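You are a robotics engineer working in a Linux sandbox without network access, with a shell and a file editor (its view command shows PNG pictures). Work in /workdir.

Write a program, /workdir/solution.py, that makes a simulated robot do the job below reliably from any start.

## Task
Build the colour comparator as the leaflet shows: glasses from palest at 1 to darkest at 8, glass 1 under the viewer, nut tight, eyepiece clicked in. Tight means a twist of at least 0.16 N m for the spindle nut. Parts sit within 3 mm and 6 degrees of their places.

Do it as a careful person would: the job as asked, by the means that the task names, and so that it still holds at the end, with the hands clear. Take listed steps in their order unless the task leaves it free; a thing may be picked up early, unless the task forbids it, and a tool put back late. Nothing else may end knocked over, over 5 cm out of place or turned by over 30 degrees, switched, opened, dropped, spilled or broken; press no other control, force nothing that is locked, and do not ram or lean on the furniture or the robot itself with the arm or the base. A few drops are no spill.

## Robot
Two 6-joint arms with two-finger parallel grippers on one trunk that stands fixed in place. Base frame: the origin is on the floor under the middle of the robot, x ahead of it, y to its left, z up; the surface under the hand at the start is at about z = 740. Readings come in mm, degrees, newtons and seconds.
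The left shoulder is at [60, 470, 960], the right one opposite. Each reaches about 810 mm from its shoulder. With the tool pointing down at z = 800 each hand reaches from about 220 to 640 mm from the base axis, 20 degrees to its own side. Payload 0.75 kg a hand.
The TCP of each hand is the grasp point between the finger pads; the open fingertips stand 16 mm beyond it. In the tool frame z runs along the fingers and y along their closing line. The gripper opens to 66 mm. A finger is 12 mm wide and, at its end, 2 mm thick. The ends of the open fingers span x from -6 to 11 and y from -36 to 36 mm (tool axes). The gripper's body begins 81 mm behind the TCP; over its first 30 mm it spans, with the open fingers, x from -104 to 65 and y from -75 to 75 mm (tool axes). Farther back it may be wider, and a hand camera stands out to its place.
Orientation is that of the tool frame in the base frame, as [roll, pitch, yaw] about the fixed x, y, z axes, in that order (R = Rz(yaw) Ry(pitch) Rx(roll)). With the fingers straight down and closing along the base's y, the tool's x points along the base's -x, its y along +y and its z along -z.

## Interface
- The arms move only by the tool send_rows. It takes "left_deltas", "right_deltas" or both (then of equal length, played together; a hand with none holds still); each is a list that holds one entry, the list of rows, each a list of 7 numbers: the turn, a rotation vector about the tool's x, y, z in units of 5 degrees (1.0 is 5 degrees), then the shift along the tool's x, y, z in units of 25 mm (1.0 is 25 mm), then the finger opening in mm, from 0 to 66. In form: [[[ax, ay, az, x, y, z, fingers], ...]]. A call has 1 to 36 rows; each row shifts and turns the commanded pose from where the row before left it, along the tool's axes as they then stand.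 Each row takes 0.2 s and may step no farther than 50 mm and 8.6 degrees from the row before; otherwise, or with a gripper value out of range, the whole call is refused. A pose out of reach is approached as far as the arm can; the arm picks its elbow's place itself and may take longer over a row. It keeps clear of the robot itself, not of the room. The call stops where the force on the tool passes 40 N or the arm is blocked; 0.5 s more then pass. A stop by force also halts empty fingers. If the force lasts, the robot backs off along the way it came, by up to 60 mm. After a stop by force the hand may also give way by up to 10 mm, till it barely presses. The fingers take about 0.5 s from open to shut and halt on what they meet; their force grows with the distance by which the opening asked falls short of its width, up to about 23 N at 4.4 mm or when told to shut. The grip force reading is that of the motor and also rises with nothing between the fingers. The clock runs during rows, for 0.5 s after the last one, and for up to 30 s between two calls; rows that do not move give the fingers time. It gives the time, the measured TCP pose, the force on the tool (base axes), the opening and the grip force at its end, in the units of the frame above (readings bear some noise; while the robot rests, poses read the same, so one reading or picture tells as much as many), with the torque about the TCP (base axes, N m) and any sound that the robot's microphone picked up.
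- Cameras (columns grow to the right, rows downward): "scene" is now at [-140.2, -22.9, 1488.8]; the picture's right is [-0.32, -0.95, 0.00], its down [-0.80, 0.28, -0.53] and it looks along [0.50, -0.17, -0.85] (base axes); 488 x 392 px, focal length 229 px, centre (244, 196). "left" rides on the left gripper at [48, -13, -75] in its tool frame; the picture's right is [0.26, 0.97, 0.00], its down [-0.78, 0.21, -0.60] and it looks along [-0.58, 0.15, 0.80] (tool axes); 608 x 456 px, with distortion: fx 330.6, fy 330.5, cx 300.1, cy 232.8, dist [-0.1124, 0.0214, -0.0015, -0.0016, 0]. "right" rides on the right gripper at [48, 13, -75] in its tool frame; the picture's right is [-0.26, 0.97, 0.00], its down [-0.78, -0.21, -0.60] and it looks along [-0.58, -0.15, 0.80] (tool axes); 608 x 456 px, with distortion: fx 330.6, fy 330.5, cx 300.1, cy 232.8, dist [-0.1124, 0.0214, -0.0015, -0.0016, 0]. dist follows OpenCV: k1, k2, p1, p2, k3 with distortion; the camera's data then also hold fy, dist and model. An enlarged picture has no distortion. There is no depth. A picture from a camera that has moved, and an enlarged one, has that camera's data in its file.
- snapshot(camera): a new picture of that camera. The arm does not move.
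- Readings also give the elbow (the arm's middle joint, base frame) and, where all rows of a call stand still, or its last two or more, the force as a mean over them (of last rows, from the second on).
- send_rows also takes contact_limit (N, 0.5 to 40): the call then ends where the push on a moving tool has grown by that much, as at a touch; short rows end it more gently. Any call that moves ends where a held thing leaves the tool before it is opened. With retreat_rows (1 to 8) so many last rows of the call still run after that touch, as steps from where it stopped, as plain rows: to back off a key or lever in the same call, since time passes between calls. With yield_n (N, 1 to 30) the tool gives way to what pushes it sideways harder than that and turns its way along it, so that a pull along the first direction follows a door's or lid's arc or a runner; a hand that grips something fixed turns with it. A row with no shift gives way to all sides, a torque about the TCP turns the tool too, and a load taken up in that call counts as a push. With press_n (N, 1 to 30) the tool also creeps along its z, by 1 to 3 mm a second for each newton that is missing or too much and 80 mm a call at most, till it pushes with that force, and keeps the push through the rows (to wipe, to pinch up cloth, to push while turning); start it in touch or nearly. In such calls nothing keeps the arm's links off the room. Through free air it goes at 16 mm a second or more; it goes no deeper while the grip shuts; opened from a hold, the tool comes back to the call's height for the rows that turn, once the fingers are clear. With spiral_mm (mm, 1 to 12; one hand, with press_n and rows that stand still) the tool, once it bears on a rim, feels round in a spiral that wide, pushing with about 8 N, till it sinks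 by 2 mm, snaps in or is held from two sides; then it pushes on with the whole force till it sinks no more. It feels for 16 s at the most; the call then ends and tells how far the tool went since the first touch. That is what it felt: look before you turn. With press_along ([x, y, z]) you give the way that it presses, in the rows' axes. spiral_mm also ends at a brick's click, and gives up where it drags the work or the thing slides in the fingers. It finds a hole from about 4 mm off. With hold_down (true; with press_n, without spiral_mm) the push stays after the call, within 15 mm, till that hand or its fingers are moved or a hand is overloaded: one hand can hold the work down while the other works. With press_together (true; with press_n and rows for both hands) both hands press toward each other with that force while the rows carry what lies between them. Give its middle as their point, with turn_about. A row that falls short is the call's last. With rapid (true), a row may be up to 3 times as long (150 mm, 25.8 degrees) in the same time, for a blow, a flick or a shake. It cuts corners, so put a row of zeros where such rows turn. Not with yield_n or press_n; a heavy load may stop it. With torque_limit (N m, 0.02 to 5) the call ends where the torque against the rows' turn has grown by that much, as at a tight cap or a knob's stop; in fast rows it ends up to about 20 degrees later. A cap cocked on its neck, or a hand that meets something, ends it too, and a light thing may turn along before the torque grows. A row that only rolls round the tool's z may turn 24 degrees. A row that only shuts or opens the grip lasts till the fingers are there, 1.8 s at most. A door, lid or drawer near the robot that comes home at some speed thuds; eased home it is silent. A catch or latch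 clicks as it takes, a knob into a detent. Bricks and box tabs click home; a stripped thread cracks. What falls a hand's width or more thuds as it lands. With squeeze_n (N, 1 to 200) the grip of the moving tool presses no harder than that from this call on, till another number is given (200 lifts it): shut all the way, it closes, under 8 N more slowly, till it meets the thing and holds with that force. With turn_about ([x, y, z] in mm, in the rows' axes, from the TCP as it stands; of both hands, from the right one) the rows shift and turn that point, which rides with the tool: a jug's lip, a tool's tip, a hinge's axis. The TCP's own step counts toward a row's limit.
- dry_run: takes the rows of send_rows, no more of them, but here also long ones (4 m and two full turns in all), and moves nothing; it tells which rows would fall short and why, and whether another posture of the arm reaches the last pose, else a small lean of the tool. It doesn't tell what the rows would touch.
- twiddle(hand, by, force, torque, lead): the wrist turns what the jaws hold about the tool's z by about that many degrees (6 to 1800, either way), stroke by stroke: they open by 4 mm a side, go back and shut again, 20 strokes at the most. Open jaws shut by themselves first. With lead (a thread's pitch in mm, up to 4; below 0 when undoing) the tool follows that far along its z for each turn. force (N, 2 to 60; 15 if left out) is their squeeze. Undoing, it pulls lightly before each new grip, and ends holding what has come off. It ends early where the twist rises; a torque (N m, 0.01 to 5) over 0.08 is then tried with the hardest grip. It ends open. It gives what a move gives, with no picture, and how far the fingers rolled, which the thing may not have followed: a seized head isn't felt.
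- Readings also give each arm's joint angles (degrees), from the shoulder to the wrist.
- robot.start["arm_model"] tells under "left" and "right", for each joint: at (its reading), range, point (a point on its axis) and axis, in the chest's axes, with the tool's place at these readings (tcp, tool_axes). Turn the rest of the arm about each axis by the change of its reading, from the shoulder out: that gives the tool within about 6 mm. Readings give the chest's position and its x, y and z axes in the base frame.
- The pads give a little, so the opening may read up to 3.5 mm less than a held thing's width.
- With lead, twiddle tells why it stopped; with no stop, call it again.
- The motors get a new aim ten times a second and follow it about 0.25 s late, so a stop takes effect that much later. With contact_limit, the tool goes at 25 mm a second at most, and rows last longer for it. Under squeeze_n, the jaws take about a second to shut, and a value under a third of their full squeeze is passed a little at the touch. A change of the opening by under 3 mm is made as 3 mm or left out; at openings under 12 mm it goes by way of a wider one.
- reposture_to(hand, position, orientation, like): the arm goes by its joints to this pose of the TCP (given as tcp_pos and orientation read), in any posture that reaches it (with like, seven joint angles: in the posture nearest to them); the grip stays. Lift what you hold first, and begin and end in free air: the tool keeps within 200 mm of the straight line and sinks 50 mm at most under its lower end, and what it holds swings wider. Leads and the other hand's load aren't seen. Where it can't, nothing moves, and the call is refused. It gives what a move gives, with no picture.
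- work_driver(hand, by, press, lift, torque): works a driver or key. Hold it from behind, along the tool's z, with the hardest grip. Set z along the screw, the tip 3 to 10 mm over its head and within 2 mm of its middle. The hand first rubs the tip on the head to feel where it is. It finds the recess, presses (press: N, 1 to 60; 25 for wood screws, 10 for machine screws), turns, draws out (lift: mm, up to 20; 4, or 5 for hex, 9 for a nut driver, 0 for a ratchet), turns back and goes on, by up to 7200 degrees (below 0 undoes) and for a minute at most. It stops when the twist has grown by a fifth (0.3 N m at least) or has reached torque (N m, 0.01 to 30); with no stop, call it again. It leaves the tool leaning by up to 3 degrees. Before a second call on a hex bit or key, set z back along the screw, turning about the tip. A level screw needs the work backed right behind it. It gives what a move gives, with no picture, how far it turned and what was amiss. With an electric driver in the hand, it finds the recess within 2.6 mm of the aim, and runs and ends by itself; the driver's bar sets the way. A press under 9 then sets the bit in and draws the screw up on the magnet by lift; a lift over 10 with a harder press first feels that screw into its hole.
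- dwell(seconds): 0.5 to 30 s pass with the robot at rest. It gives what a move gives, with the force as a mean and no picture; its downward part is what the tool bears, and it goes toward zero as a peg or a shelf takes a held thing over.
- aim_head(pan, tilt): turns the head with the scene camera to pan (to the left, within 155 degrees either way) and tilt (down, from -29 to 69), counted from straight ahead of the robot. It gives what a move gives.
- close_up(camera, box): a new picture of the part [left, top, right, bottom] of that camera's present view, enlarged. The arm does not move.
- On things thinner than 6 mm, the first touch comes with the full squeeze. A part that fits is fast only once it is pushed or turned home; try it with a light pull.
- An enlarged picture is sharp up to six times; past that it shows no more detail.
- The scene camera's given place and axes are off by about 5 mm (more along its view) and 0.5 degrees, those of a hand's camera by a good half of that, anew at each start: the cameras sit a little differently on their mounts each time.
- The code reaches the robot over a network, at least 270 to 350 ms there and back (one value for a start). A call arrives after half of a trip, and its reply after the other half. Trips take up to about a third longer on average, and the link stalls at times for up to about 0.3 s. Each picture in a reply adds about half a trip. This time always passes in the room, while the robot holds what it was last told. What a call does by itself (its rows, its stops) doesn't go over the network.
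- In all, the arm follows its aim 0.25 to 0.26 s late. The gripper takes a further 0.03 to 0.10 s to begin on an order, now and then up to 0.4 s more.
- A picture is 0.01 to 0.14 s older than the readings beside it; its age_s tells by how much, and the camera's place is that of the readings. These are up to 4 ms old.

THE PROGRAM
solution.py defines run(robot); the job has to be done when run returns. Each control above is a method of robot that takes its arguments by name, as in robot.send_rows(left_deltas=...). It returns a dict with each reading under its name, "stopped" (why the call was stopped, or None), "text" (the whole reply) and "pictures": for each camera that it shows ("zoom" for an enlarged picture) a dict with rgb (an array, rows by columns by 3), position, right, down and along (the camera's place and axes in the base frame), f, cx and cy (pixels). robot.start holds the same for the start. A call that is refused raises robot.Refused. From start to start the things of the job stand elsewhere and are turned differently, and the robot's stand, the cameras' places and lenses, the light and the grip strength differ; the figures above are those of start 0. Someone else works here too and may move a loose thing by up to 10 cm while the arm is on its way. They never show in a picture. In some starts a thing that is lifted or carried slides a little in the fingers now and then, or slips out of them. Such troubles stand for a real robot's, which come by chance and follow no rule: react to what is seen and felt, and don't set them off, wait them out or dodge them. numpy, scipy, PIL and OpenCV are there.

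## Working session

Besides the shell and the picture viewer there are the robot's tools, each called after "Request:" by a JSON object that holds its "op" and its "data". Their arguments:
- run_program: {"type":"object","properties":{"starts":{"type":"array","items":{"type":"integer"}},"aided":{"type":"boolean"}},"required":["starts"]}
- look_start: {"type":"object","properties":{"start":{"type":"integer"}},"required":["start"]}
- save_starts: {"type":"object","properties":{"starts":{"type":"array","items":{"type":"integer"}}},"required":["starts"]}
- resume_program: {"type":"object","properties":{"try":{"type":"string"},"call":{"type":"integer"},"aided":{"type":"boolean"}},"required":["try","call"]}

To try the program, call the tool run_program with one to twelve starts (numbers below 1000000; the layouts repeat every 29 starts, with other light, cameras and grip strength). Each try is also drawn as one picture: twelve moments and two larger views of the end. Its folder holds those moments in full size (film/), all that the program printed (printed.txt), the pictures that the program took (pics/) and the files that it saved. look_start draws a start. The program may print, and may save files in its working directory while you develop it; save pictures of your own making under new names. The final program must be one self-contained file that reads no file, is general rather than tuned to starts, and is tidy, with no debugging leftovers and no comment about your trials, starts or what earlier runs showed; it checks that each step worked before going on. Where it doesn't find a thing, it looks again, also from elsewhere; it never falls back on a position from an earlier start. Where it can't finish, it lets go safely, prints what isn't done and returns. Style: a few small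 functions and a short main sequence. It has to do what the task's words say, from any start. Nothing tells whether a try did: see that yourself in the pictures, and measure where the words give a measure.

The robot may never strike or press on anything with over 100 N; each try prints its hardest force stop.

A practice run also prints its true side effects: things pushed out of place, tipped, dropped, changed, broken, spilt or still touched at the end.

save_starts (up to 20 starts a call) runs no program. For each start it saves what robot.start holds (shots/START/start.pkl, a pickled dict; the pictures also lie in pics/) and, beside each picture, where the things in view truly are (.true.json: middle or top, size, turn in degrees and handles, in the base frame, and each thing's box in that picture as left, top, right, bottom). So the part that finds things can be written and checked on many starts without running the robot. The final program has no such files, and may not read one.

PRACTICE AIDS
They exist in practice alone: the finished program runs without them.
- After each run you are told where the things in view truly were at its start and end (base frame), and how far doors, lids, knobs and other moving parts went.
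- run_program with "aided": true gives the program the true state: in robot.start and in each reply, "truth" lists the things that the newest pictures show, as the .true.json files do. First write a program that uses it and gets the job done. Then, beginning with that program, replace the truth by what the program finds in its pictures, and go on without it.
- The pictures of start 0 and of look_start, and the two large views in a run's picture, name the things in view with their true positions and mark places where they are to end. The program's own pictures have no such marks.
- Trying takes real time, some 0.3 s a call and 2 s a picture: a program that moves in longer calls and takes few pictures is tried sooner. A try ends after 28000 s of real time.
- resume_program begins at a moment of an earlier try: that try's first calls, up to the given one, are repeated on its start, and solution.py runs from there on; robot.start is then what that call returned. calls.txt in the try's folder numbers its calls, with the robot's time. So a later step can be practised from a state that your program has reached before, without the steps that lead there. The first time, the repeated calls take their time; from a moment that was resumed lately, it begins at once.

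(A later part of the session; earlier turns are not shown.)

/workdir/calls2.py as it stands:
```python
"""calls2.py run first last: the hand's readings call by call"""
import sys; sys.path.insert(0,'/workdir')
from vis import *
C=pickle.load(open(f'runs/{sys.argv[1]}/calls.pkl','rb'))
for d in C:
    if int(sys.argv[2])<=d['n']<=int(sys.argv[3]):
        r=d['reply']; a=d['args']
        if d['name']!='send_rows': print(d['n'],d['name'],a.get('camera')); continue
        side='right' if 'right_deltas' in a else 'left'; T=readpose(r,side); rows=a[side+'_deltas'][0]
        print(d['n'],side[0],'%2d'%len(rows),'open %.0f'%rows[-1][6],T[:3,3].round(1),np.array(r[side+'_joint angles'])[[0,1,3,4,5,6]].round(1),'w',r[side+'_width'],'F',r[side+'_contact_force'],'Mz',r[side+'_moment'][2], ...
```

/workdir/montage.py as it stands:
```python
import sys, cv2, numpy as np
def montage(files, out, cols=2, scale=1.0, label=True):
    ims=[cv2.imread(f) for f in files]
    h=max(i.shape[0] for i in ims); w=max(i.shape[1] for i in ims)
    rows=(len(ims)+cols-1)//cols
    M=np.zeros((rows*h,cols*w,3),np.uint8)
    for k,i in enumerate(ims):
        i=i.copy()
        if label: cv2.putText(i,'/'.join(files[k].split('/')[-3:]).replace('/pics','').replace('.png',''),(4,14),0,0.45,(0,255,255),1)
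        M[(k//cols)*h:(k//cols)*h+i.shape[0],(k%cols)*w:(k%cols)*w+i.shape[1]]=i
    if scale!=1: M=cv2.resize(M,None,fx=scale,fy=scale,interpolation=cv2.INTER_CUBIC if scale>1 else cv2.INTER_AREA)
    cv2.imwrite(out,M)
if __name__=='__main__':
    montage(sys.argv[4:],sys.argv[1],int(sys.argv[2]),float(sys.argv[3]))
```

```bash
cd /workdir && cat show.sh; for s in 28 22 41 30; do echo "=== $s"; grep -n -B22 "TROUBLE" runs/039_start$s/out.txt | cut -c1-170 | head -100; done
```

```text
#!/bin/sh
# brief log of a run
grep -v "^     lower\|^       \|^   find\|^  fit\|^CHECK" runs/$1/out.txt | cut -c1-170
=== 28
447-     lower 5 [ 0.46 -0.02 -1.37  0.36  0.21 -0.21] [-5.3 -5.7  0.6]
448-     lower 2.5 [-0.84 -1.51 -2.74 -0.09  0.78  0.08] [-11.8 -13.6  -0.5]
449-  pressed [435.37 -29.71 847.04] [-5.  -5.9 11. ]
450-  rolled [436.16 -29.72 846.64] [ 9.7 10.2 12.7] 0.05
451-  fit086 base     share 0.71 n 109 inn [-0.   0.3  0.3  0.2 -0.   0.2] sd [4.2 4.3 1.4 0.4 0.4 3. ] 0.3s
452-  fit087 nut      share 0.77 n 94 inn [-0.4 -0.2 -0.7  0.   1.2  0. ] sd [1.5 1.5 3.  2.5 2.5 3. ] 0.3s
453-  seat nut [-0.39 -0.21 -0.69] tilt 1.2 yaw -110.0
454-CHECKPOINT mount_nut call 456
455-STEP tighten clock 723.8 call 456 real 915 cpu 52
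456-  glance []
457-  fit088 base     share 1.00 n 30 inn [ 0.4 -0.2  0.2  0.  -0.   0. ] sd [4.2 4.2 1.2 0.4 0.4 3. ] 0.2s
458-  fit089 base     share 1.00 n 40 inn [ 0.2 -0.3  0.1  0.  -0.  -0. ] sd [4.2 4.2 1.2 0.4 0.4 3. ] 0.2s
459-     lower 27.5 [-0.87  0.2   2.56  1.06 -0.9   0.31] [18.9 22.9  0.9]
460-     lower 17.5 [-0.77 -2.2  -1.23  0.1  -0.38 -0.23] [ -8.9 -10.6   1.7]
461-     lower 8 [ 1.15  0.39  2.68  0.81 -0.52 -0.24] [-2.8 -2.4  3.4]
462-     lower 3 [ 1.36  0.1  -0.    0.7  -0.13  0.25] [4.7 6.6 4. ]
463-     lower 0.3 [ 0.66  0.1  -0.78  0.57  0.16  0.04] [-5.4 -6.4  2.2]
464-  stroke [ 2.35  2.87 10.93] [10.2 10.9  2. ]
465-     lower 7 [-0.97  0.2  -0.75  0.22  0.74 -0.09] [-12.2 -12.9   0.4]
466-     lower 3 [ 0.03 -0.01 -0.98 -0.07  0.51 -0.1 ] [-16.1 -19.6  -0.3]
467-     lower 0.5 [ 0.84  0.98  1.21  0.16  0.23 -0.11] [-2.2 -3.8  2.9]
468-   [478] send_rows STOPPED: stopped in row 14 (right hand): the force on the tool passed its limit at 40 N (the readings are from after the stop); the commanded pose 
469:TROUBLE stopped in row 14 (right hand): the force on the tool passed its limit at 40 N (the readings are from after the stop); the commanded pose is now the measured 
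=== 22
284-   find yellow 740 0.76
285-       gold 0.87 0.85 0.79 [ 501.07 -388.16  739.19] 0 0
286-       gold 0.87 0.85 0.79 [ 501.07 -388.17  739.19] 0 0
287-   find gold 740 0.84
288-       orange 0.88 0.86 0.75 [414.44  96.44 739.2 ] 0 0
289-       orange 0.89 0.86 0.75 [414.44  96.42 739.19] 0 0
290-   find orange 740 0.85
291-       red 0.89 0.80 0.81 [678.43 340.45 739.2 ] 0 0
292-       red 0.91 0.80 0.81 [678.43 340.43 739.2 ] 0 0
293-   find red 740 0.84
294-       brown 0.89 0.84 0.81 [351.17 202.55 739.2 ] 0 0
295-       brown 0.88 0.84 0.81 [351.16 202.57 739.2 ] 0 0
296-   find brown 740 0.85
297-       black 0.85 0.79 0.79 [572.64 322.37 739.2 ] 0 0
298-       black 0.84 0.79 0.79 [572.63 322.39 739.2 ] 0 0
299-       black 0.00 0.00 0.16 [698.27  23.97 739.2 ] 0 0
300-   find black 740 0.81
301-  tow [-160 -160] cost 20.4, staying inf ['nut']
302-  route nut left (0, 0) cost 0.0 + 4.5 (array([359., 140., 740.]), 0)
303-  fit019 nut      share -0.00 n 99 inn [ 0.  0.  0.  0. -0.  0.] sd [5.  5.  1.5 1.  1.  3. ] 0.1s
304-  fit020 nut      share -0.00 n 93 inn [ 0.  0.  0.  0. -0. -0.] sd [5.  5.  1.5 1.  1.  3. ] 0.1s
305-  fit021 nut      share -0.00 n 93 inn [0. 0. 0. 0. 0. 0.] sd [5.4 5.1 2.6 0.9 0.9 3.2] 0.1s
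306:TROUBLE the nut is not where it was
--
1334-     lower 0 [ 1.44  0.73  7.76 -0.18 -0.29  1.39] [-11.4  -8.7  16.1]
1335-  route cell right (0, 0) cost 0.0 + 0.2 None
1336-  fit128 cell     share 0.90 n 179 inn [ 8.9  5.3  0.2  0.2 -0.1  0. ] sd [4.4 4.2 2.3 0.8 0.8 3.1] 0.1s
1337-  fit129 cell     share 0.82 n 177 inn [ 0.8  0.3 -0.   0.2  0.1  0. ] sd [4.3 4.2 2.1 0.8 0.8 3.1] 0.2s
1338-     lower 33.5 [ 0.39  0.69  0.25  0.58 -1.21  0.05] [4.6 1.9 4.1]
1339-     lower 23.5 [ 0.31  0.07  1.31  0.3  -0.78  0.12] [-4.9 -3.   3.3]
1340-     lower 8 [-0.84 -0.56  0.24 -0.16  0.11  0.08] [-8.2 -4.2  2.8]
1341-     lower 3 [-0.61 -0.47 -0.26 -0.24  0.29  0.06] [-10.7  -6.    3. ]
1342-     lower 0.3 [ 0.1   0.19  1.19 -0.14  0.01  0.14] [-5.3 -3.3  2.8]
1343-  fit130 cell     share 0.92 n 158 inn [ 2.7  0.1  0.2  0.1 -0.2  0.1] sd [1.4 1.6 1.  1.2 1.1 1.5] 0.5s
1344-  fit131 base     share 0.90 n 71 inn [-0.9 -2.4 -1.6 -0.3  0.1 -0.1] sd [4.2 4.2 1.5 0.4 0.4 3. ] 0.3s
1345-     lower 12 [-2.27  0.73 -1.62  0.51 -0.23  0.1 ] [16.  20.1 -2.4]
1346-     lower 8 [-0.89 -0.08  0.88  0.18 -0.6  -0.1 ] [-13.8 -18.3  -1.6]
1347-     lower 5 [ 0.42 -0.27  2.94  0.03 -0.74  0.01] [-4.4 -6.   1.6]
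1348-     lower 2.5 [ 0.43 -0.57  0.21 -0.18 -0.65 -0.03] [-0.9 -0.1  3.8]
1349-     lower 0.5 [ 0.66  0.51  0.    0.16 -0.76 -0.05] [-4.6 -5.   1.8]
1350-     lower 3 [ 0.06 -0.28  2.27 -0.02 -0.53 -0.06] [-2.6 -2.6  5. ]
1351-     lower 0.5 [ 0.47  0.62  4.52  0.18 -0.62 -0.06] [-4.5 -5.9  8.2]
1352-     lower -1.5 [ 0.77  1.12  6.53  0.24 -0.7  -0.06] [-11.9 -14.5   8.8]
1353-     lower -1.5 [ 1.91  2.25  6.98  0.39 -0.72  0.06] [-10.  -11.8   8.4]
1354-     lower -1.5 [ 0.57  0.66  6.76 -0.14 -0.38  0.16] [-3.7 -4.3 17.4]
1355-     lower -1.5 [ 0.02  1.17  6.48 -0.44 -0.48  0.17] [-5.1 -6.3 18.3]
1356:TROUBLE the cell does not go in
--
1425-     lower 36.0 [ 1.76  2.54  5.06  1.02 -1.15  0.86] [18.4 11.9 -3.9]
1426-     lower 26.0 [ 1.34  1.62  4.28  0.75 -0.75  0.4 ] [-5.2 -2.2  3.2]
1427-     lower 8 [ 0.89  0.48  3.29  0.34 -0.22 -0.09] [-3.1 -0.2  3.9]
1428-     lower 3 [-1.24 -1.12 -1.51 -0.15  0.59 -0.15] [-10.9  -6.5   3.7]
1429-     lower 0.3 [-1.33 -1.32 -2.01 -0.22  0.78 -0.14] [-14.7  -8.5   3.2]
1430-  fit140 shield   share 0.43 n 92 inn [-0.1  0.3  0.2 -0.9 -0.4 -0.3] sd [1.4 1.5 1.  1.3 1.1 1.4] 0.4s
1431-  fit141 shield   share 0.54 n 92 inn [ 4.7 -6.1  1.4 -6.5 -4.7 -1.1] sd [5.7 6.6 4.  6.2 5.3 2.8] 0.4s
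1432-  fit142 base     share 0.99 n 137 inn [-0.5  0.6 -0.2 -0.3 -0.1 -0.2] sd [4.3 4.3 1.3 0.4 0.4 3. ] 0.4s
1433-  fit143 shield   share 0.53 n 91 inn [-0.4  0.6  0.4 -0.6 -0.3 -0.1] sd [1.4 1.5 1.1 1.3 1.2 1.3] 0.4s
1434-  fit144 shield   share 0.54 n 91 inn [-0.  -0.1  0.4 -1.2 -0.7 -0.3] sd [5.9 6.5 4.  6.1 5.5 2.6] 0.4s
1435-  fit145 base     share 0.96 n 75 inn [-0.1 -0.1  0.8 -0.1 -0.  -0.1] sd [4.2 4.2 1.3 0.4 0.4 3. ] 0.3s
1436-     lower 12 [ 0.06  0.31  1.94  0.17 -0.55 -0.1 ] [16.8 14.9 -0.5]
1437-     lower 8 [ 0.31  0.23  0.51  0.16 -0.11 -0.13] [1.6 1.7 3.8]
1438-     lower 5 [-0.01 -0.48 -0.35  0.06 -0.19 -0.17] [3.4 1.8 4. ]
1439-     lower 2.5 [ 0.65  0.3   1.29  0.3  -0.33 -0.14] [-0.5 -1.3  4. ]
1440-     lower 0.5 [-0.22  0.01  1.04  0.12 -0.13 -0.2 ] [3.1 2.  4.3]
1441-     lower 3 [-0.04  0.08  3.07  0.37 -0.15 -0.23] [5.1 3.8 5.8]
1442-     lower 0.5 [-0.13  0.53  5.23  0.83 -0.11 -0.11] [ 6.1  4.8 10.9]
1443-     lower -1.5 [-0.48  1.71  6.98  1.11  0.01 -0.06] [-6.4 -4.2  9.8]
1444-     lower -1.5 [-0.95  3.31  5.92  1.15  0.29 -0.26] [-6.3 -5.  11.4]
1445-     lower -1.5 [-3.22  4.3   4.51  0.48  0.19 -0.04] [ 4.1  5.2 18. ]
1446-     lower -1.5 [-2.24  3.17  4.15 -1.04 -0.88  0.52] [-8.1 -2.7 12.4]
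1447:TROUBLE the shield does not go in
=== 41
264-     lower 8 [0.68 0.42 0.39 0.26 0.27 0.12] [5.  3.8 3.5]
265-     lower 3 [ 0.16  0.13 -0.    0.27  0.28  0.12] [4.3 4.7 2.5]
266-     lower 0.3 [-0.05 -0.47  0.4   0.27  0.28  0.01] [-3.3 -1.4  4.1]
267-  fit047 gold     share 0.97 n 64 inn [ 1.6  0.7  0.2 -0.1 -0.2 -0.2] sd [1.1 0.7 1.  1.  1.4 1.4] 0.1s
268-  fit048 wheel    share 0.90 n 203 inn [ 2.3 -0.8 -0.1 -0.2  0.   0.5] sd [4.2 4.3 1.6 0.5 0.5 9. ] 0.3s
269-  tab [0 0 0 0 0 0 0 0]
270-     lower 12 [ 2.8   3.52  8.91  0.68 -0.68  0.26] [13.2 16.3 -2. ]
271-     lower 8 [ 0.84  0.9  -3.14  0.04 -0.    0.34] [-3.3 -3.9  3.2]
272-     lower 2.5 [ 0.54  0.6  -0.05  0.04  0.01 -0.16] [ 0.2 -1.   2.8]
273-     lower 0.5 [-0.75 -0.71 -0.9  -0.43  0.45 -0.34] [ -8.9 -11.7   2.1]
274-     lower 3 [ 0.24 -0.3   1.87 -0.39  0.18 -0.06] [-0.6  0.6  3.1]
275-     lower 0.5 [ 1.03  0.31  2.88 -0.3  -0.   -0.08] [6.1 5.4 4.5]
276-     lower -1.5 [ 1.02  0.2   2.39 -0.11  0.12 -0.15] [-2.2 -3.1  2.9]
277-  fit049 wheel    share 0.95 n 255 inn [-0.6  0.2 -0.1 -0.2  0.1 -0.5] sd [4.2 4.2 1.2 0.4 0.4 9. ] 0.3s
278-  tab [0 0 0 0 0 0 0 0]
279-  fit050 gold     share 0.80 n 70 inn [-0.1  0.3 -0.3 -0.2  0.   0. ] sd [1.5 1.5 3.  2.5 2.5 3. ] 0.2s
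280-  seat gold [-0.28  0.18 -0.25] tilt 0.2 yaw -115.0
281-CHECKPOINT mount_gold call 260
282-STEP mount_orange clock 460.1 call 260 real 601 cpu 40
283-  glance []
284-  route orange right (12, 0) cost 0.1 + 0.1 None
285-  fit051 orange   share 0.01 n 101 inn [11.  -0.4  0.7  0.5 -0.  -0. ] sd [4.3 4.2 1.8 1.2 1.2 3.2] 0.0s
286:TROUBLE the orange is not where it was
--
575-     lower 36.0 [ 1.49 -0.1  -0.16  0.56 -0.97 -0.46] [11.3  6.4 -3.1]
576-     lower 26.0 [-1.76  0.52  3.88  0.95 -0.82  0.04] [3.5 2.5 4.8]
577-     lower 8 [-2.01 -0.93  2.35  0.17 -0.07  0.07] [-3.8 -2.8  4.3]
578-     lower 3 [ 1.11 -0.28  1.09  0.29 -0.68 -0.38] [2.3 0.  4.3]
579-     lower 0.3 [ 1.13 -0.27  0.38  0.36 -0.71 -0.39] [ 3.2 -0.1  5.6]
580-  fit099 shield   share 0.71 n 153 inn [-0.4  0.   0.2  0.1  0.1 -0.2] sd [1.5 1.5 1.  1.2 1.2 1.4] 0.4s
581-  fit100 shield   share 0.70 n 153 inn [-0.3  0.   0.2  0.1  0.1 -0.3] sd [6.2 6.4 4.  5.9 5.7 2.8] 0.4s
582-  fit101 base     share 0.63 n 57 inn [ 2.6 -0.4 -0.1 -0.  -0.1 -5.3] sd [4.6 4.7 2.9 0.5 0.5 3. ] 0.3s
583-  fit102 shield   share 0.68 n 153 inn [ 0.5  1.   0.2  0.  -0.1 -0.1] sd [1.5 1.4 1.  1.2 1.3 1.4] 0.5s
584-  fit103 shield   share 0.62 n 152 inn [ 0.7  1.1 -0.3 -0.   0.4 -0.3] sd [6.7 5.9 4.  5.4 6.1 2.8] 0.5s
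585-  fit104 base     share 0.52 n 63 inn [-0.3 -0.5 -0.1  0.1 -0.  -0.2] sd [4.3 4.4 1.7 0.4 0.4 3. ] 0.2s
586-     lower 12 [-2.68 -1.06  0.74  0.58 -0.22 -0.  ] [17.5 21.6  1.1]
587-     lower 8 [ 0.53 -0.45 -0.43  0.62 -0.44  0.05] [-16.6 -20.1  -3.8]
588-     lower 5 [ 0.24  0.44  2.19  0.69 -0.4   0.48] [-3.9 -2.8  2.9]
589-     lower 2.5 [ 0.13 -0.65 -0.24  0.45 -0.2   0.05] [-1.7 -2.8  2.1]
590-     lower 0.5 [ 0.44  0.04  0.97  0.65 -0.17  0.02] [0.  2.9 3.7]
591-     lower 3 [ 0.44  0.34  3.68  0.58 -0.23  0.38] [-1.2 -0.2  5.3]
592-     lower 0.5 [ 0.93  1.14  5.8   0.77 -0.34  0.32] [0.6 1.4 7.4]
593-     lower -1.5 [ 1.25  1.13  7.71  0.99 -0.17  0.04] [-4.  -4.7  7.6]
594-     lower -1.5 [ 2.61  1.88  7.59  0.79  0.41 -0.07] [-11.8 -13.4   7. ]
595-     lower -1.5 [ 2.53  0.5   6.76  0.42  0.76 -0.02] [ -9.4 -11.3   8.2]
596-     lower -1.5 [1.39 0.43 6.13 0.04 1.59 0.26] [-10.8 -13.6   9.7]
597:TROUBLE the shield does not go in
=== 30
629-  route viewer right (-12, 180) cost 1.2 + 3.1 None
630-  fit109 viewer   share 0.87 n 165 inn [ 2.7 -2.2 -0.8  0.  -0.   0. ] sd [4.7 4.8 2.  0.5 0.5 3. ] 0.1s
631-     lower 33.0 [-0.19  0.26  0.06  0.25 -0.3   0.39] [1.6 4.3 5.6]
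632-     lower 23.0 [-0.97 -0.47 -0.68 -0.06  0.03 -0.17] [-1.4 -1.4  4.4]
633-     lower 8 [-0.47  0.57 -0.51  0.17  0.19 -0.14] [-1.4 -1.   4.6]
634-     lower 3 [-0.35  0.25 -0.37  0.16  0.18  0.05] [-2.7 -0.7  5.6]
635-     lower 0.3 [-0.04 -0.05 -0.25  0.04  0.25  0.12] [-3.1 -2.8  5.8]
636-  fit110 base     share 1.00 n 34 inn [ 1.7 -0.2 -0.6 -0.2  0.1  0.2] sd [4.7 4.4 2.3 0.4 0.4 3. ] 0.3s
637-  fit111 viewer   share 0.75 n 151 inn [ 1.1 -0.3  0.6  0.3  0.3 -0.3] sd [0.6 1.2 1.  1.4 0.8 1.5] 0.5s
638-  fit112 viewer   share 0.75 n 151 inn [ 1.1 -0.3  0.6  0.4  0.3 -0.3] sd [1.5 4.2 4.  7.6 2.7 3. ] 0.5s
639-  fit113 base     share 1.00 n 38 inn [ 0.4  0.4  1.4  0.1 -0.1 -0.3] sd [2.  2.  3.1 0.5 0.5 0.7] 0.5s
640-     lower 12 [ 0.76 -0.37  4.5   0.58 -0.18 -0.43] [20.  26.7 -0.7]
641-     lower 8 [ 0.16  2.17  4.76  1.26 -0.38 -0.17] [4.  4.5 3.4]
642-     lower 5 [ 0.07  0.6   0.5   0.39 -0.14  0.13] [-11.9 -15.5  -2.8]
643-     lower 2.5 [-0.83 -0.88 -1.04 -0.23  0.24  0.18] [-16.6 -24.   -3.9]
644-     lower 0.5 [ 0.67  0.41  0.89  0.2  -0.07 -0.27] [-2.3 -3.4  0.8]
645-     lower 3 [ 0.37  0.59  2.19  0.17 -0.17  0.  ] [5.9 7.3 5.7]
646-     lower 0.5 [-0.23  1.08  4.61  0.42 -0.04  0.03] [-10.  -15.2   2.2]
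647-     lower -1.5 [-0.13  0.89  6.6   0.32 -0.01 -0.06] [ -9.  -12.8   4.6]
648-     lower -1.5 [ 1.57  2.69  6.61  0.57 -0.59 -0.06] [ 6.3  9.1 11.4]
649-     lower -1.5 [ 0.86  2.22  6.77  0.07 -0.55  0.14] [ 2.9  2.5 12. ]
650-     lower -1.5 [ 0.43  2.09  6.93 -0.05 -0.91 -0.43] [13.9 19.3 17.3]
651:TROUBLE the viewer does not go in
```

View /workdir/runs/039_start28/film.png

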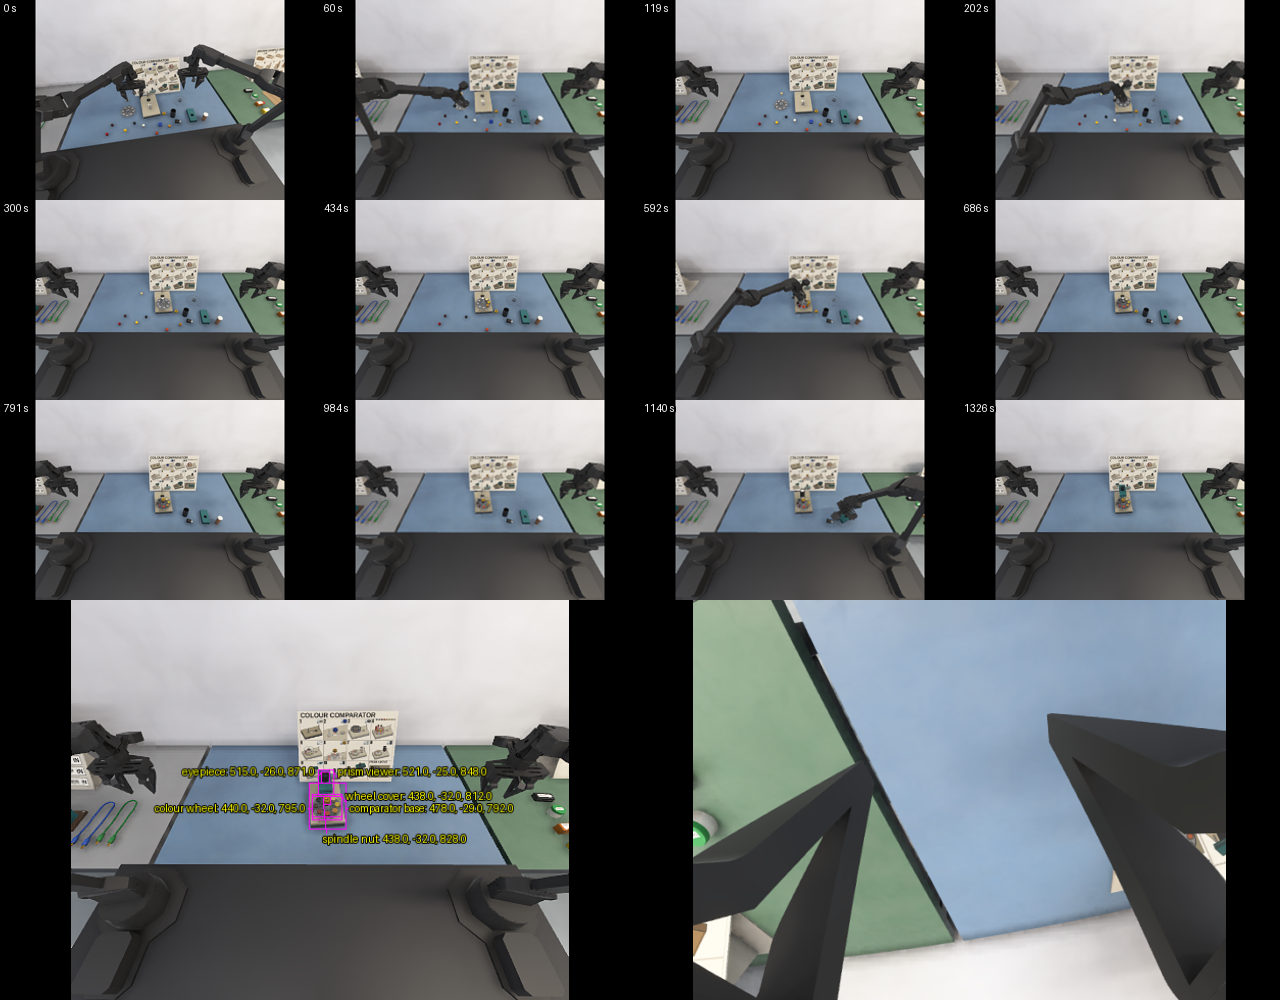

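```bash
cd /workdir && python calls2.py 039_start28 462 484 | cut -c1-230; sed -n 469,640p runs/039_start28/out.txt | grep -v "^     lower\|^       \|^   find" | cut -c1-150 | head -50
```

```text
462 r  3 open 39 [438.9 -29.1 889.3] [  49.8   54.6   34.7   -1.5   90.  -135.7] w 38.9 F [19.2, 23.4, 1.4] Mz -0.05   
463 close_up right
464 r  1 open 39 [438.6 -30.  878.8] [  49.8   52.4   40.9   -1.3   84.7 -135.5] w 38.9 F [18.9, 22.9, 0.9] Mz 0.03   
465 r  2 open 39 [438.7 -32.4 865. ] [  49.7   53.6   41.3   -1.6   84.2 -135. ] w 38.9 F [-8.9, -10.6, 1.7] Mz -0.01   
466 r  1 open 39 [440.6 -29.8 859.4] [  49.6   54.2   41.3   -1.2   83.1 -135.1] w 38.9 F [-2.8, -2.4, 3.4] Mz 0.02   
467 r  1 open 39 [440.8 -30.1 851.7] [  49.5   54.9   41.4   -1.1   82.6 -135.8] w 38.9 F [4.7, 6.6, 4.0] Mz -0.01   
468 r  1 open 39 [440.1 -30.1 848.2] [  49.5   55.1   41.5   -0.9   82.5 -135.5] w 38.9 F [-5.4, -6.4, 2.2] Mz 0.01   
469 r  1 open 0 [438.6 -30.5 845.3] [  49.5   55.6   41.1   -0.6   83.  -135.5] w 27.0 F [-8.8, -11.0, -0.2] Mz 0.03   
470 r 34 open 0 [437.9 -30.  844.1] [ 49.5  55.7  41.2  -0.3  82.8 134.5] w 27.0 F [-14.9, -16.8, 0.0] Mz 0.02   {'torque_limit': 0.1}
471 r  1 open 37 [437.9 -29.5 843.9] [ 49.5  55.7  41.2  -0.2  82.8 134.6] w 37.1 F [11.0, 12.0, 3.1] Mz 0.0   
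472 r 34 open 37 [437.1 -33.1 836.7] [  49.4   55.8   42.5   -0.6   82.1 -134.5] w 37.1 F [10.2, 10.9, 2.0] Mz -0.02   
473 r  4 open 37 [439.4 -33.3 857.8] [  49.5   54.5   40.8   -1.4   84.4 -135.3] w 37.1 F [-3.1, -3.3, -7.7] Mz 0.0   
474 r  2 open 37 [438.5 -30.  853.9] [  49.5   55.5   39.7   -0.7   84.5 -135.3] w 37.1 F [-12.2, -12.9, 0.4] Mz -0.04   
475 r  1 open 37 [439.5 -30.2 849.7] [  49.6   55.9   39.7   -1.    84.2 -135.3] w 37.1 F [-16.1, -19.6, -0.3] Mz 0.02   
476 r  1 open 37 [440.3 -29.2 849.4] [  49.6   56.    39.6   -1.    83.9 -135.3] w 37.1 F [-2.2, -3.8, 2.9] Mz 0.04   
477 r  1 open 0 [440.9 -30.  849.3] [  49.5   56.1   39.4   -1.2   84.1 -135.4] w 26.6 F [-17.3, -20.6, -0.2] Mz -0.06   
478 r 34 open 0 [437.6 -33.9 847.4] [ 49.5  56.4  39.2  -1.2  85.7 -35. ] w 25.9 F [9.6, 11.1, 5.9] Mz -0.04 stopped in row 14 (right hand): the force on the tool passed  {'torque_limit': 0.1}
479 r  2 open 0 [437.4 -34.  847.5] [ 49.5  56.5  39.   -1.2  85.9 -35. ] w 25.9 F [-13.7, -16.5, -10.7] Mz 0.03   
480 r  1 open 38 [439.4 -32.  851.4] [ 49.5  56.4  38.4  -1.2  85.9 -35.1] w 38.2 F [-9.4, -10.3, -4.7] Mz -0.03   
481 r  5 open 38 [440.8 -29.7 893.9] [ 49.5  55.3  32.4  -1.2  91.8 -35.1] w 38.2 F [-4.0, -5.4, -7.2] Mz 0.03   
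482 r 17 open 66 [ 331.7 -524.8  993.8] [-11.3 -14.  117.8  -0.2  76.  -12.3] w 65.9 F [-0.7, 1.5, -7.7] Mz 0.02   
483 snapshot scene
484 snapshot scene
TROUBLE stopped in row 14 (right hand): the force on the tool passed its limit at 40 N (the readings are from after the stop); the commanded pose is n
  fit090 base     share 1.00 n 32 inn [-0.1  0.8  0.1  0.  -0.  -0.2] sd [4.2 4.2 1.1 0.4 0.4 3. ] 0.2s
  stroke [-0.57 -0.76  1.63] [4.3 4.3 2.1]
  stroke [1.82 1.13 8.92] [-6.8 -8.3 -2. ]
  stroke [2.33 3.22 5.12] [-12.2 -15.8  -3.3]
  stroke [0.61 2.53 9.85] [-11.1 -13.2  -2.2]
  stroke [-0.08  1.13  5.74] [-0.6 -0.7 -0.3]
  stroke [0.79 0.72 5.62] [7.2 9.8 3. ]
   [542] send_rows STOPPED: stopped in row 10 (right hand): the torque grew by the amount asked; the commanded pose is now the measured one
  cinch [0.   0.21 0.26 0.29 0.31]
  fit091 base     share 0.78 n 145 inn [-0.3 -0.6 -0.1 -0.  -0.2  0. ] sd [4.1 4.2 1.1 0.4 0.4 3. ] 0.3s
  fit092 nut      share 0.91 n 94 inn [ 0.1  0.4 -0.7 -0.7  0.5 -0. ] sd [1.5 1.5 3.  2.5 2.5 3. ] 0.3s
  seat nut [ 0.09  0.36 -0.71] tilt 0.8 yaw -0.0
CHECKPOINT tighten call 551
STEP mount_cell clock 978.2 call 551 real 1276 cpu 60
  glance []
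  route cell right (24, 0) cost 1.1 + 0.6 None
  fit093 cell     share 0.89 n 159 inn [-0.4 -1.3  0.2 -0.1 -0.   0. ] sd [6.  5.  2.7 0.9 0.9 3.1] 0.1s
  fit094 cell     share 0.80 n 163 inn [ 0.8 -0.3 -0.5 -0.2 -0.2  0.4] sd [1.6 1.5 1.  1.2 1.2 1.4] 0.5s
  fit095 base     share 0.92 n 74 inn [ 0.3  0.2 -0.2  0.   0.  -0.2] sd [4.9 4.8 4.8 0.6 0.6 3. ] 0.4s
  fit096 base     share 0.93 n 111 inn [-0.2 -0.  -0.2 -0.  -0.2 -0. ] sd [4.3 4.3 1.4 0.4 0.4 3. ] 0.3s
  fit097 cell     share 0.93 n 151 inn [-0.  -0.5  0.1 -0.2  0.4 -0. ] sd [1.5 1.5 3.  2.5 2.5 3. ] 0.5s
  seat cell [-0.07 -0.47  0.11] tilt 0.4 yaw 110.0
CHECKPOINT mount_cell call 579
STEP mount_shield clock 1023.1 call 579 real 1334 cpu 62
  glance []
  route shield right (24, 0) cost 0.6 + 2.7 None
  fit098 shield   share 0.75 n 142 inn [-0.2 -0.2 -1.   0.1  0.   0. ] sd [5.2 4.7 2.5 0.7 0.8 3.1] 0.1s
  fit099 shield   share 0.68 n 151 inn [ 0.8 -0.4  0.5  0.1 -0.2  0.1] sd [1.4 1.4 1.  1.2 1.2 1.4] 0.5s
  fit100 shield   share 0.67 n 150 inn [ 0.9 -0.5  0.5  0.  -0.4  0.2] sd [6.2 6.1 4.  5.7 5.8 2.8] 0.5s
  fit101 base     share 1.00 n 38 inn [ 0.2  0.   0.9  0.1 -0.1  0.1] sd [4.7 4.7 3.5 0.5 0.5 3. ] 0.3s
  fit102 base     share 0.94 n 80 inn [ 0.2  0.4 -0.2  0.1 -0.3 -0.1] sd [4.3 4.3 1.5 0.4 0.4 3. ] 0.2s
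  fit103 shield   share 0.76 n 136 inn [-0.2 -0.3 -1.2  0.1 -0.1  0. ] sd [1.5 1.5 3.  2.5 2.5 3. ] 0.4s
  seat shield [-0.25 -0.31 -1.24] tilt 0.1 yaw -50.0
CHECKPOINT mount_shield call 613
STEP mount_viewer clock 1075.6 call 613 real 1405 cpu 65
  glance [('eyepiece', 0.027)]
  route viewer right (0, 0) cost 0.1 + 6.8 (array([ 336., -350.,  740.]), 0)
  fit104 viewer   share 0.90 n 145 inn [-1.2 -1.7  0.  -0.1  0.4 -0. ] sd [5.6 4.5 2.  0.5 0.6 3. ] 0.0s
  fit105 viewer   share 0.79 n 146 inn [ 0.1  0.7 -0.3 -0.1  0.2 -0.2] sd [0.7 1.1 1.  1.3 0.9 1.5] 0.2s
  fit106 viewer   share 0.79 n 146 inn [ 0.   0.7 -0.3 -0.1  0.3 -0.2] sd [2.2 3.8 4.  7.  4.1 3. ] 0.2s
  route viewer right (-24, 180) cost 0.6 + 2.0 None
  fit107 viewer   share 0.89 n 170 inn [ 1.2  1.2  0.1  0.1 -0.2 -0.1] sd [4.5 4.3 1.3 0.5 0.5 3. ] 0.1s
  fit108 base     share 0.93 n 169 inn [1.6 1.7 1.  0.3 0.1 0.1] sd [4.7 4.5 2.4 0.4 0.5 3. ] 0.4s
  fit109 viewer   share 0.92 n 149 inn [ 1.2  0.5  0.2  0.  -0.5 -0.2] sd [1.2 0.5 1.  0.8 1.5 1.4] 0.4s
  fit110 base     share 0.95 n 42 inn [ 0.  -1.1 -0.2 -0.1  0.  -0.1] sd [1.6 1.4 2.4 0.4 0.3 0.3] 0.3s
  fit111 base     share 0.98 n 113 inn [ 0.2  0.1  0.8  0.1 -0.2  0. ] sd [4.2 4.2 1.5 0.4 0.4 3. ] 0.3s
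  fit112 viewer   share 0.86 n 170 inn [ 0.7  1.5 -0.6  0.4 -0.  -1.3] sd [1.5 1.5 3.  2.5 2.5 3. ] 0.5s
  seat viewer [ 0.76  1.43 -0.59] tilt 0.4 yaw -1.3
CHECKPOINT mount_viewer call 668
```

```bash
cd /workdir && sed -n 1290,1335p runs/039_start22/out.txt | cut -c1-150; sed -n 1405,1425p runs/039_start22/out.txt | cut -c1-150; grep -n "def overlay\|def grid\|def load_fit\|def trace_fits" -A14 vis.py | head -80
```

```text
CHECKPOINT mount_nut call 774
STEP tighten clock 1300.3 call 774 real 1696 cpu 132
  glance []
  fit122 base     share 1.00 n 115 inn [ 0.2 -0.2  0.1 -0.4 -0.1  0.2] sd [4.2 4.2 1.2 0.4 0.4 3. ] 0.3s
     lower 27.5 [-0.99  0.33  0.57  0.81 -0.79  0.04] [15.6 13.3 -0.5]
     lower 17.5 [-0.46  0.3   1.96  0.69 -0.99  0.06] [2.4 1.3 4.7]
     lower 8 [ 0.48  0.59  1.71  0.38 -0.97  0.  ] [ 1.1 -0.1  3.1]
     lower 3 [-0.92 -0.08 -2.13 -0.28 -0.32 -0.01] [-10.9  -9.7   1.3]
  stroke [ 0.91 -0.13  0.24] [-3.8 -4.1  2.4]
  stroke [2.01 0.48 3.06] [-4.1 -2.8 -0.5]
     lower 7 [-0.51 -0.77  0.91 -0.08 -0.33 -0.  ] [15.6 14.  -2.5]
     lower 3 [ 1.14 -0.19  2.49  0.19 -0.66 -0.04] [-0.9  1.2  4.2]
     lower 0.5 [ 0.18 -0.17 -0.63  0.03 -0.15 -0.15] [-5.4 -4.6  3. ]
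  stroke [ 0.08 -0.53  2.48] [-9.5 -6.6  0.6]
  stroke [0.39 0.65 2.66] [-2.2 -0.9  0.9]
  stroke [0.68 0.86 4.26] [ 0.4 -0.6  0.5]
     lower 7 [ 0.74  0.46  2.68  0.13 -0.26 -0.  ] [14.3 13.7 -2. ]
     lower 3 [ 1.57  0.24  3.61  0.21 -0.47 -0.04] [2.6 1.1 5. ]
     lower 0.5 [-0.81 -1.32 -1.24 -0.42  0.47 -0.03] [-8.6 -7.1  1.7]
  stroke [2.   1.5  3.27] [-12.1 -10.8  -1.8]
     lower 7 [-0.19 -0.26  0.42 -0.08 -0.35  0.16] [15.3 13.9 -2.6]
     lower 3 [ 0.48  1.31  2.78  0.49 -0.6   0.02] [1.9 2.3 4.5]
     lower 0.5 [ 0.19  0.62  1.52  0.2  -0.36 -0.29] [-0.3  0.   3.1]
  stroke [ 1.13  1.13 -0.06] [-2.6 -2.3  1.9]
   [825] send_rows STOPPED: stopped in row 15 (right hand): the torque grew by the amount asked; the commanded pose is now the measured one
  cinch [0.   0.2  0.37 0.32]
  fit123 base     share 0.99 n 93 inn [ 0.8  0.5  0.3 -0.  -0.1  0.1] sd [4.2 4.2 1.2 0.4 0.4 3. ] 0.3s
  fit124 nut      share 0.88 n 94 inn [ 0.3  0.2 -1.1 -0.3 -0.1 -0. ] sd [1.5 1.5 3.  2.5 2.5 3. ] 0.3s
  seat nut [ 0.06 -0.38 -1.11] tilt 0.4 yaw 0.0
CHECKPOINT tighten call 833
STEP mount_cell clock 1502.4 call 833 real 2005 cpu 133
  glance []
  route cell right (-36, 0) cost 9.9 + 6.4 (array([ 522., -245.,  740.]), 0)
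  fit125 cell     share 0.73 n 171 inn [ 3.4  6.1  2.2 -0.  -1.3  0. ] sd [4.2 4.3 2.2 0.8 0.8 3.1] 0.1s
  fit126 cell     share 0.77 n 163 inn [-1.1 -0.6  1.1 -0.5  0.3  0. ] sd [4.2 4.3 2.1 0.8 0.8 3.1] 0.1s
     lower 33.5 [ 0.29  0.16  7.45  0.36 -0.48 -0.12] [19.  10.9 -2.1]
     lower 23.5 [-1.09 -1.37 -1.65 -0.03 -0.13 -0.14] [4.5 2.3 5.2]
     lower 8 [-1.38 -1.06 -2.69 -0.21  0.3   0.24] [-18.2 -10.9   3.3]
     lower 3 [-0.38 -0.51 -1.68 -0.15  0.02  0.21] [-11.8  -7.7   3.3]
     lower 0.3 [-0.08 -0.44 -0.96 -0.05 -0.06  0.15] [-7.1 -3.7  4.1]
  fit127 cell     share 0.89 n 123 inn [-0.2  2.1  0.6 -0.4  1.3  0.9] sd [1.3 1.9 1.1 1.5 1.1 1.3] 0.3s
     lower 12 [-1.18  0.79  0.26 -0.07  0.03  0.54] [2.1 3.6 3.3]
     lower 5 [-0.15  0.02  3.12 -0.33 -0.13  0.77] [-9.2 -5.5  8.7]
     lower 1.5 [ 0.94  0.31  6.43 -0.3  -0.23  1.23] [-14.3 -10.6  12.2]
     lower 0 [ 1.44  0.73  7.76 -0.18 -0.29  1.39] [-11.4  -8.7  16.1]
  route cell right (0, 0) cost 0.0 + 0.2 None
  fit135 base     share 0.90 n 94 inn [-0.5 -1.2 -1.4 -0.2  0.  -0.2] sd [4.3 4.3 1.8 0.4 0.4 3. ] 0.3s
     lower 12 [-0.38 -2.17 -2.98  0.14 -0.2  -0.12] [13.9 15.3 -2.8]
     lower 8 [-0.17  0.27  0.58  0.76 -0.22 -0.23] [-12.1 -13.3   0. ]
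     lower 5 [-0.34  0.2   1.27  0.61 -0.09  0.19] [ -8.9 -10.4  -1.1]
     lower 2.5 [-0.52 -0.67 -0.29  0.26  0.13  0.2 ] [-4.5 -4.5  1.5]
     lower 0.5 [-0.19 -0.19  0.34  0.35  0.09  0.18] [-4.6 -4.7  1.7]
     lower 3 [-0.04  0.2   1.88  0.48  0.16 -0.01] [-1.3 -1.1  5. ]
     lower 0.5 [-0.14  0.3   4.17  0.48  0.16 -0.11] [-7.4 -7.5  6.2]
     lower -1.5 [-1.01 -0.25 -2.43 -0.15  0.47  0.19] [-9.2 -9.9  1.6]
     lower 0.5 [-0.41  0.17 -0.45 -0.28  0.41  0.27] [-10.  -11.1   3.2]
     lower -1.5 [-0.47  0.76  1.62 -0.35  0.27 -0.05] [-4.3 -3.1  7.6]
  fit136 base     share 0.97 n 114 inn [-0.3  0.1 -0.6 -0.1 -0.   0. ] sd [4.2 4.2 1.3 0.4 0.4 3. ] 0.3s
  fit137 cell     share 0.87 n 150 inn [-0.2 -0.7 -0.2 -0.3  0.3 -0. ] sd [1.5 1.5 3.  2.5 2.5 3. ] 0.4s
  seat cell [-0.53  0.52 -0.19] tilt 0.4 yaw -80.0
CHECKPOINT mount_cell call 937
STEP mount_shield clock 1670.1 call 937 real 2219 cpu 145
  glance []
  route shield right (-24, 0) cost 0.7 + 2.6 None
  fit138 shield   share 0.71 n 97 inn [-0.1  4.1  1.9 -0.5 -0.1  0. ] sd [4.2 4.2 1.8 0.7 0.7 3.1] 0.1s
  fit139 shield   share 0.70 n 92 inn [-0.4  0.8  0.6  0.  -0.1 -0. ] sd [4.2 4.2 1.8 0.7 0.7 3.1] 0.1s
     lower 36.0 [ 1.76  2.54  5.06  1.02 -1.15  0.86] [18.4 11.9 -3.9]
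10:def overlay(view,items,img=None,scale=1,text=''):
11-    if img is None: img=cv2.resize(view.rgb[:,:,::-1],None,fx=scale,fy=scale,interpolation=cv2.INTER_CUBIC)
12-    for k,(shape,T) in enumerate(items):
13-        _,px,_=view.outline(shape,T)
14-        for u in px: cv2.circle(img,tuple(int(round(v)) for v in (u+.5)*scale-.5),1,[(0,255,0),(255,0,255),(0,255,255)][k%3],-1)
15-    if text: cv2.putText(img,text,(3,30),0,.5,(0,0,255),1)
16-    return img
17:def grid(ims,cols,fn='/workdir/tmp/m.png',scale=1):
18-    h=max(i.shape[0] for i in ims); w=max(i.shape[1] for i in ims); rows=(len(ims)+cols-1)//cols
19-    M=np.zeros((rows*h,cols*w,3),np.uint8)
20-    for k,i in enumerate(ims): M[(k//cols)*h:(k//cols)*h+i.shape[0],(k%cols)*w:(k%cols)*w+i.shape[1]]=i
21-    if scale!=1: M=cv2.resize(M,None,fx=scale,fy=scale,interpolation=cv2.INTER_AREA)
22-    cv2.imwrite(fn,M)
23-def readpose(r,h): return pose(Rotation.from_euler('xyz',r[h+'_orientation'],degrees=True).as_matrix(), r[h+'_tcp_pos'])
24-NAMES={'comparator base':'base','daylight filter':'filter','colour wheel':'wheel','wheel cover':'cover','sample cell':'cell','light shield':'shield','prism viewer':'viewer','spindle nut':'nut','eyepiece':'eyepiece'}
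25-def short(n): return NAMES.get(n, n.split()[0] if 'glass' in n else None)
26-def true_pose(t,part):
27-    if abs(t['tilt'])>45: return at(*t['centre'],t['yaw']+180)@pose(turn_by([0,t['tilt'],0]))@at(z=-part.height/2)
28-    return at(*t['centre'][:2],t['foot_top_z'][0],t['yaw'])
29:def trace_fits(folder='.',save=True,log=print):
30-    """logs every View.fit, saves an overlay and the data for replays"""
31-    orig=View.fit; n=[0]
32-    def fit(self,shape,expected,spread,*more,**named):
33-        import time; t=time.process_time(); T,share,I=orig(self,shape,expected,spread,*more,**named); n[0]+=1
34-        log('  fit%03d %-8s share %.2f n %d'%(n[0],getattr(shape,'name',''),share,len(self.outline(shape,T)[0])),'inn',gap(T,expected).round(1),'sd',np.sqrt(np.diag(spread)).round(1),'%.1fs'%(time.process_time()-t))
35-        if save:
36-            cv2.imwrite(f'{folder}/fit{n[0]:03d}.jpg',overlay(self,[(shape,T)],text='%d %.2f'%(n[0],share)))
37-            pickle.dump(dict(png=cv2.imencode('.png',self.rgb)[1],f=self.f,centre=self.centre,camera=self.camera,screens=[(s.corners,P) for s,P in self.screens],name=getattr(shape,'name',''),expected=expected,spread=spread,T=T,share=share),open(f'{folder}/fit{n[0]:03d}.pkl','wb'))
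38-        return T,share,I
39-    View.fit=fit
40:def load_fit(path):
41-    d=pickle.load(open(path,'rb'))
42-    d['view']=View(dict(rgb=cv2.imdecode(d['png'],1),f=d['f'],cx=d['centre'][0]+.5,cy=d['centre'][1]+.5),d['camera'],[(Solid(c),P) for c,P in d['screens']])
43-    return d
44-_ki=Kit.__init__
45-def _named(P):
46-    _ki(P)
47-    for n,p in P.items(): p.shape.name=n
48-Kit.__init__=_named; make_parts=Kit
49-
50-_out=[None]
51-def log(*a):
52-    if _out[0] is None: _out[0]=open('out.txt','w')
53-    print(*a,file=_out[0],flush=True)
```

```bash
cd /workdir && python montage.py tmp/m.png 3 0.75 runs/039_start22/fit{126,127,130,131,140,141,143,144,145}.jpg && python montage.py tmp/m2.png 3 0.75 runs/039_start41/fit{099,101,102,104}.jpg runs/039_start30/fit{109,110,111,113}.jpg
```

```text
(no output)
```

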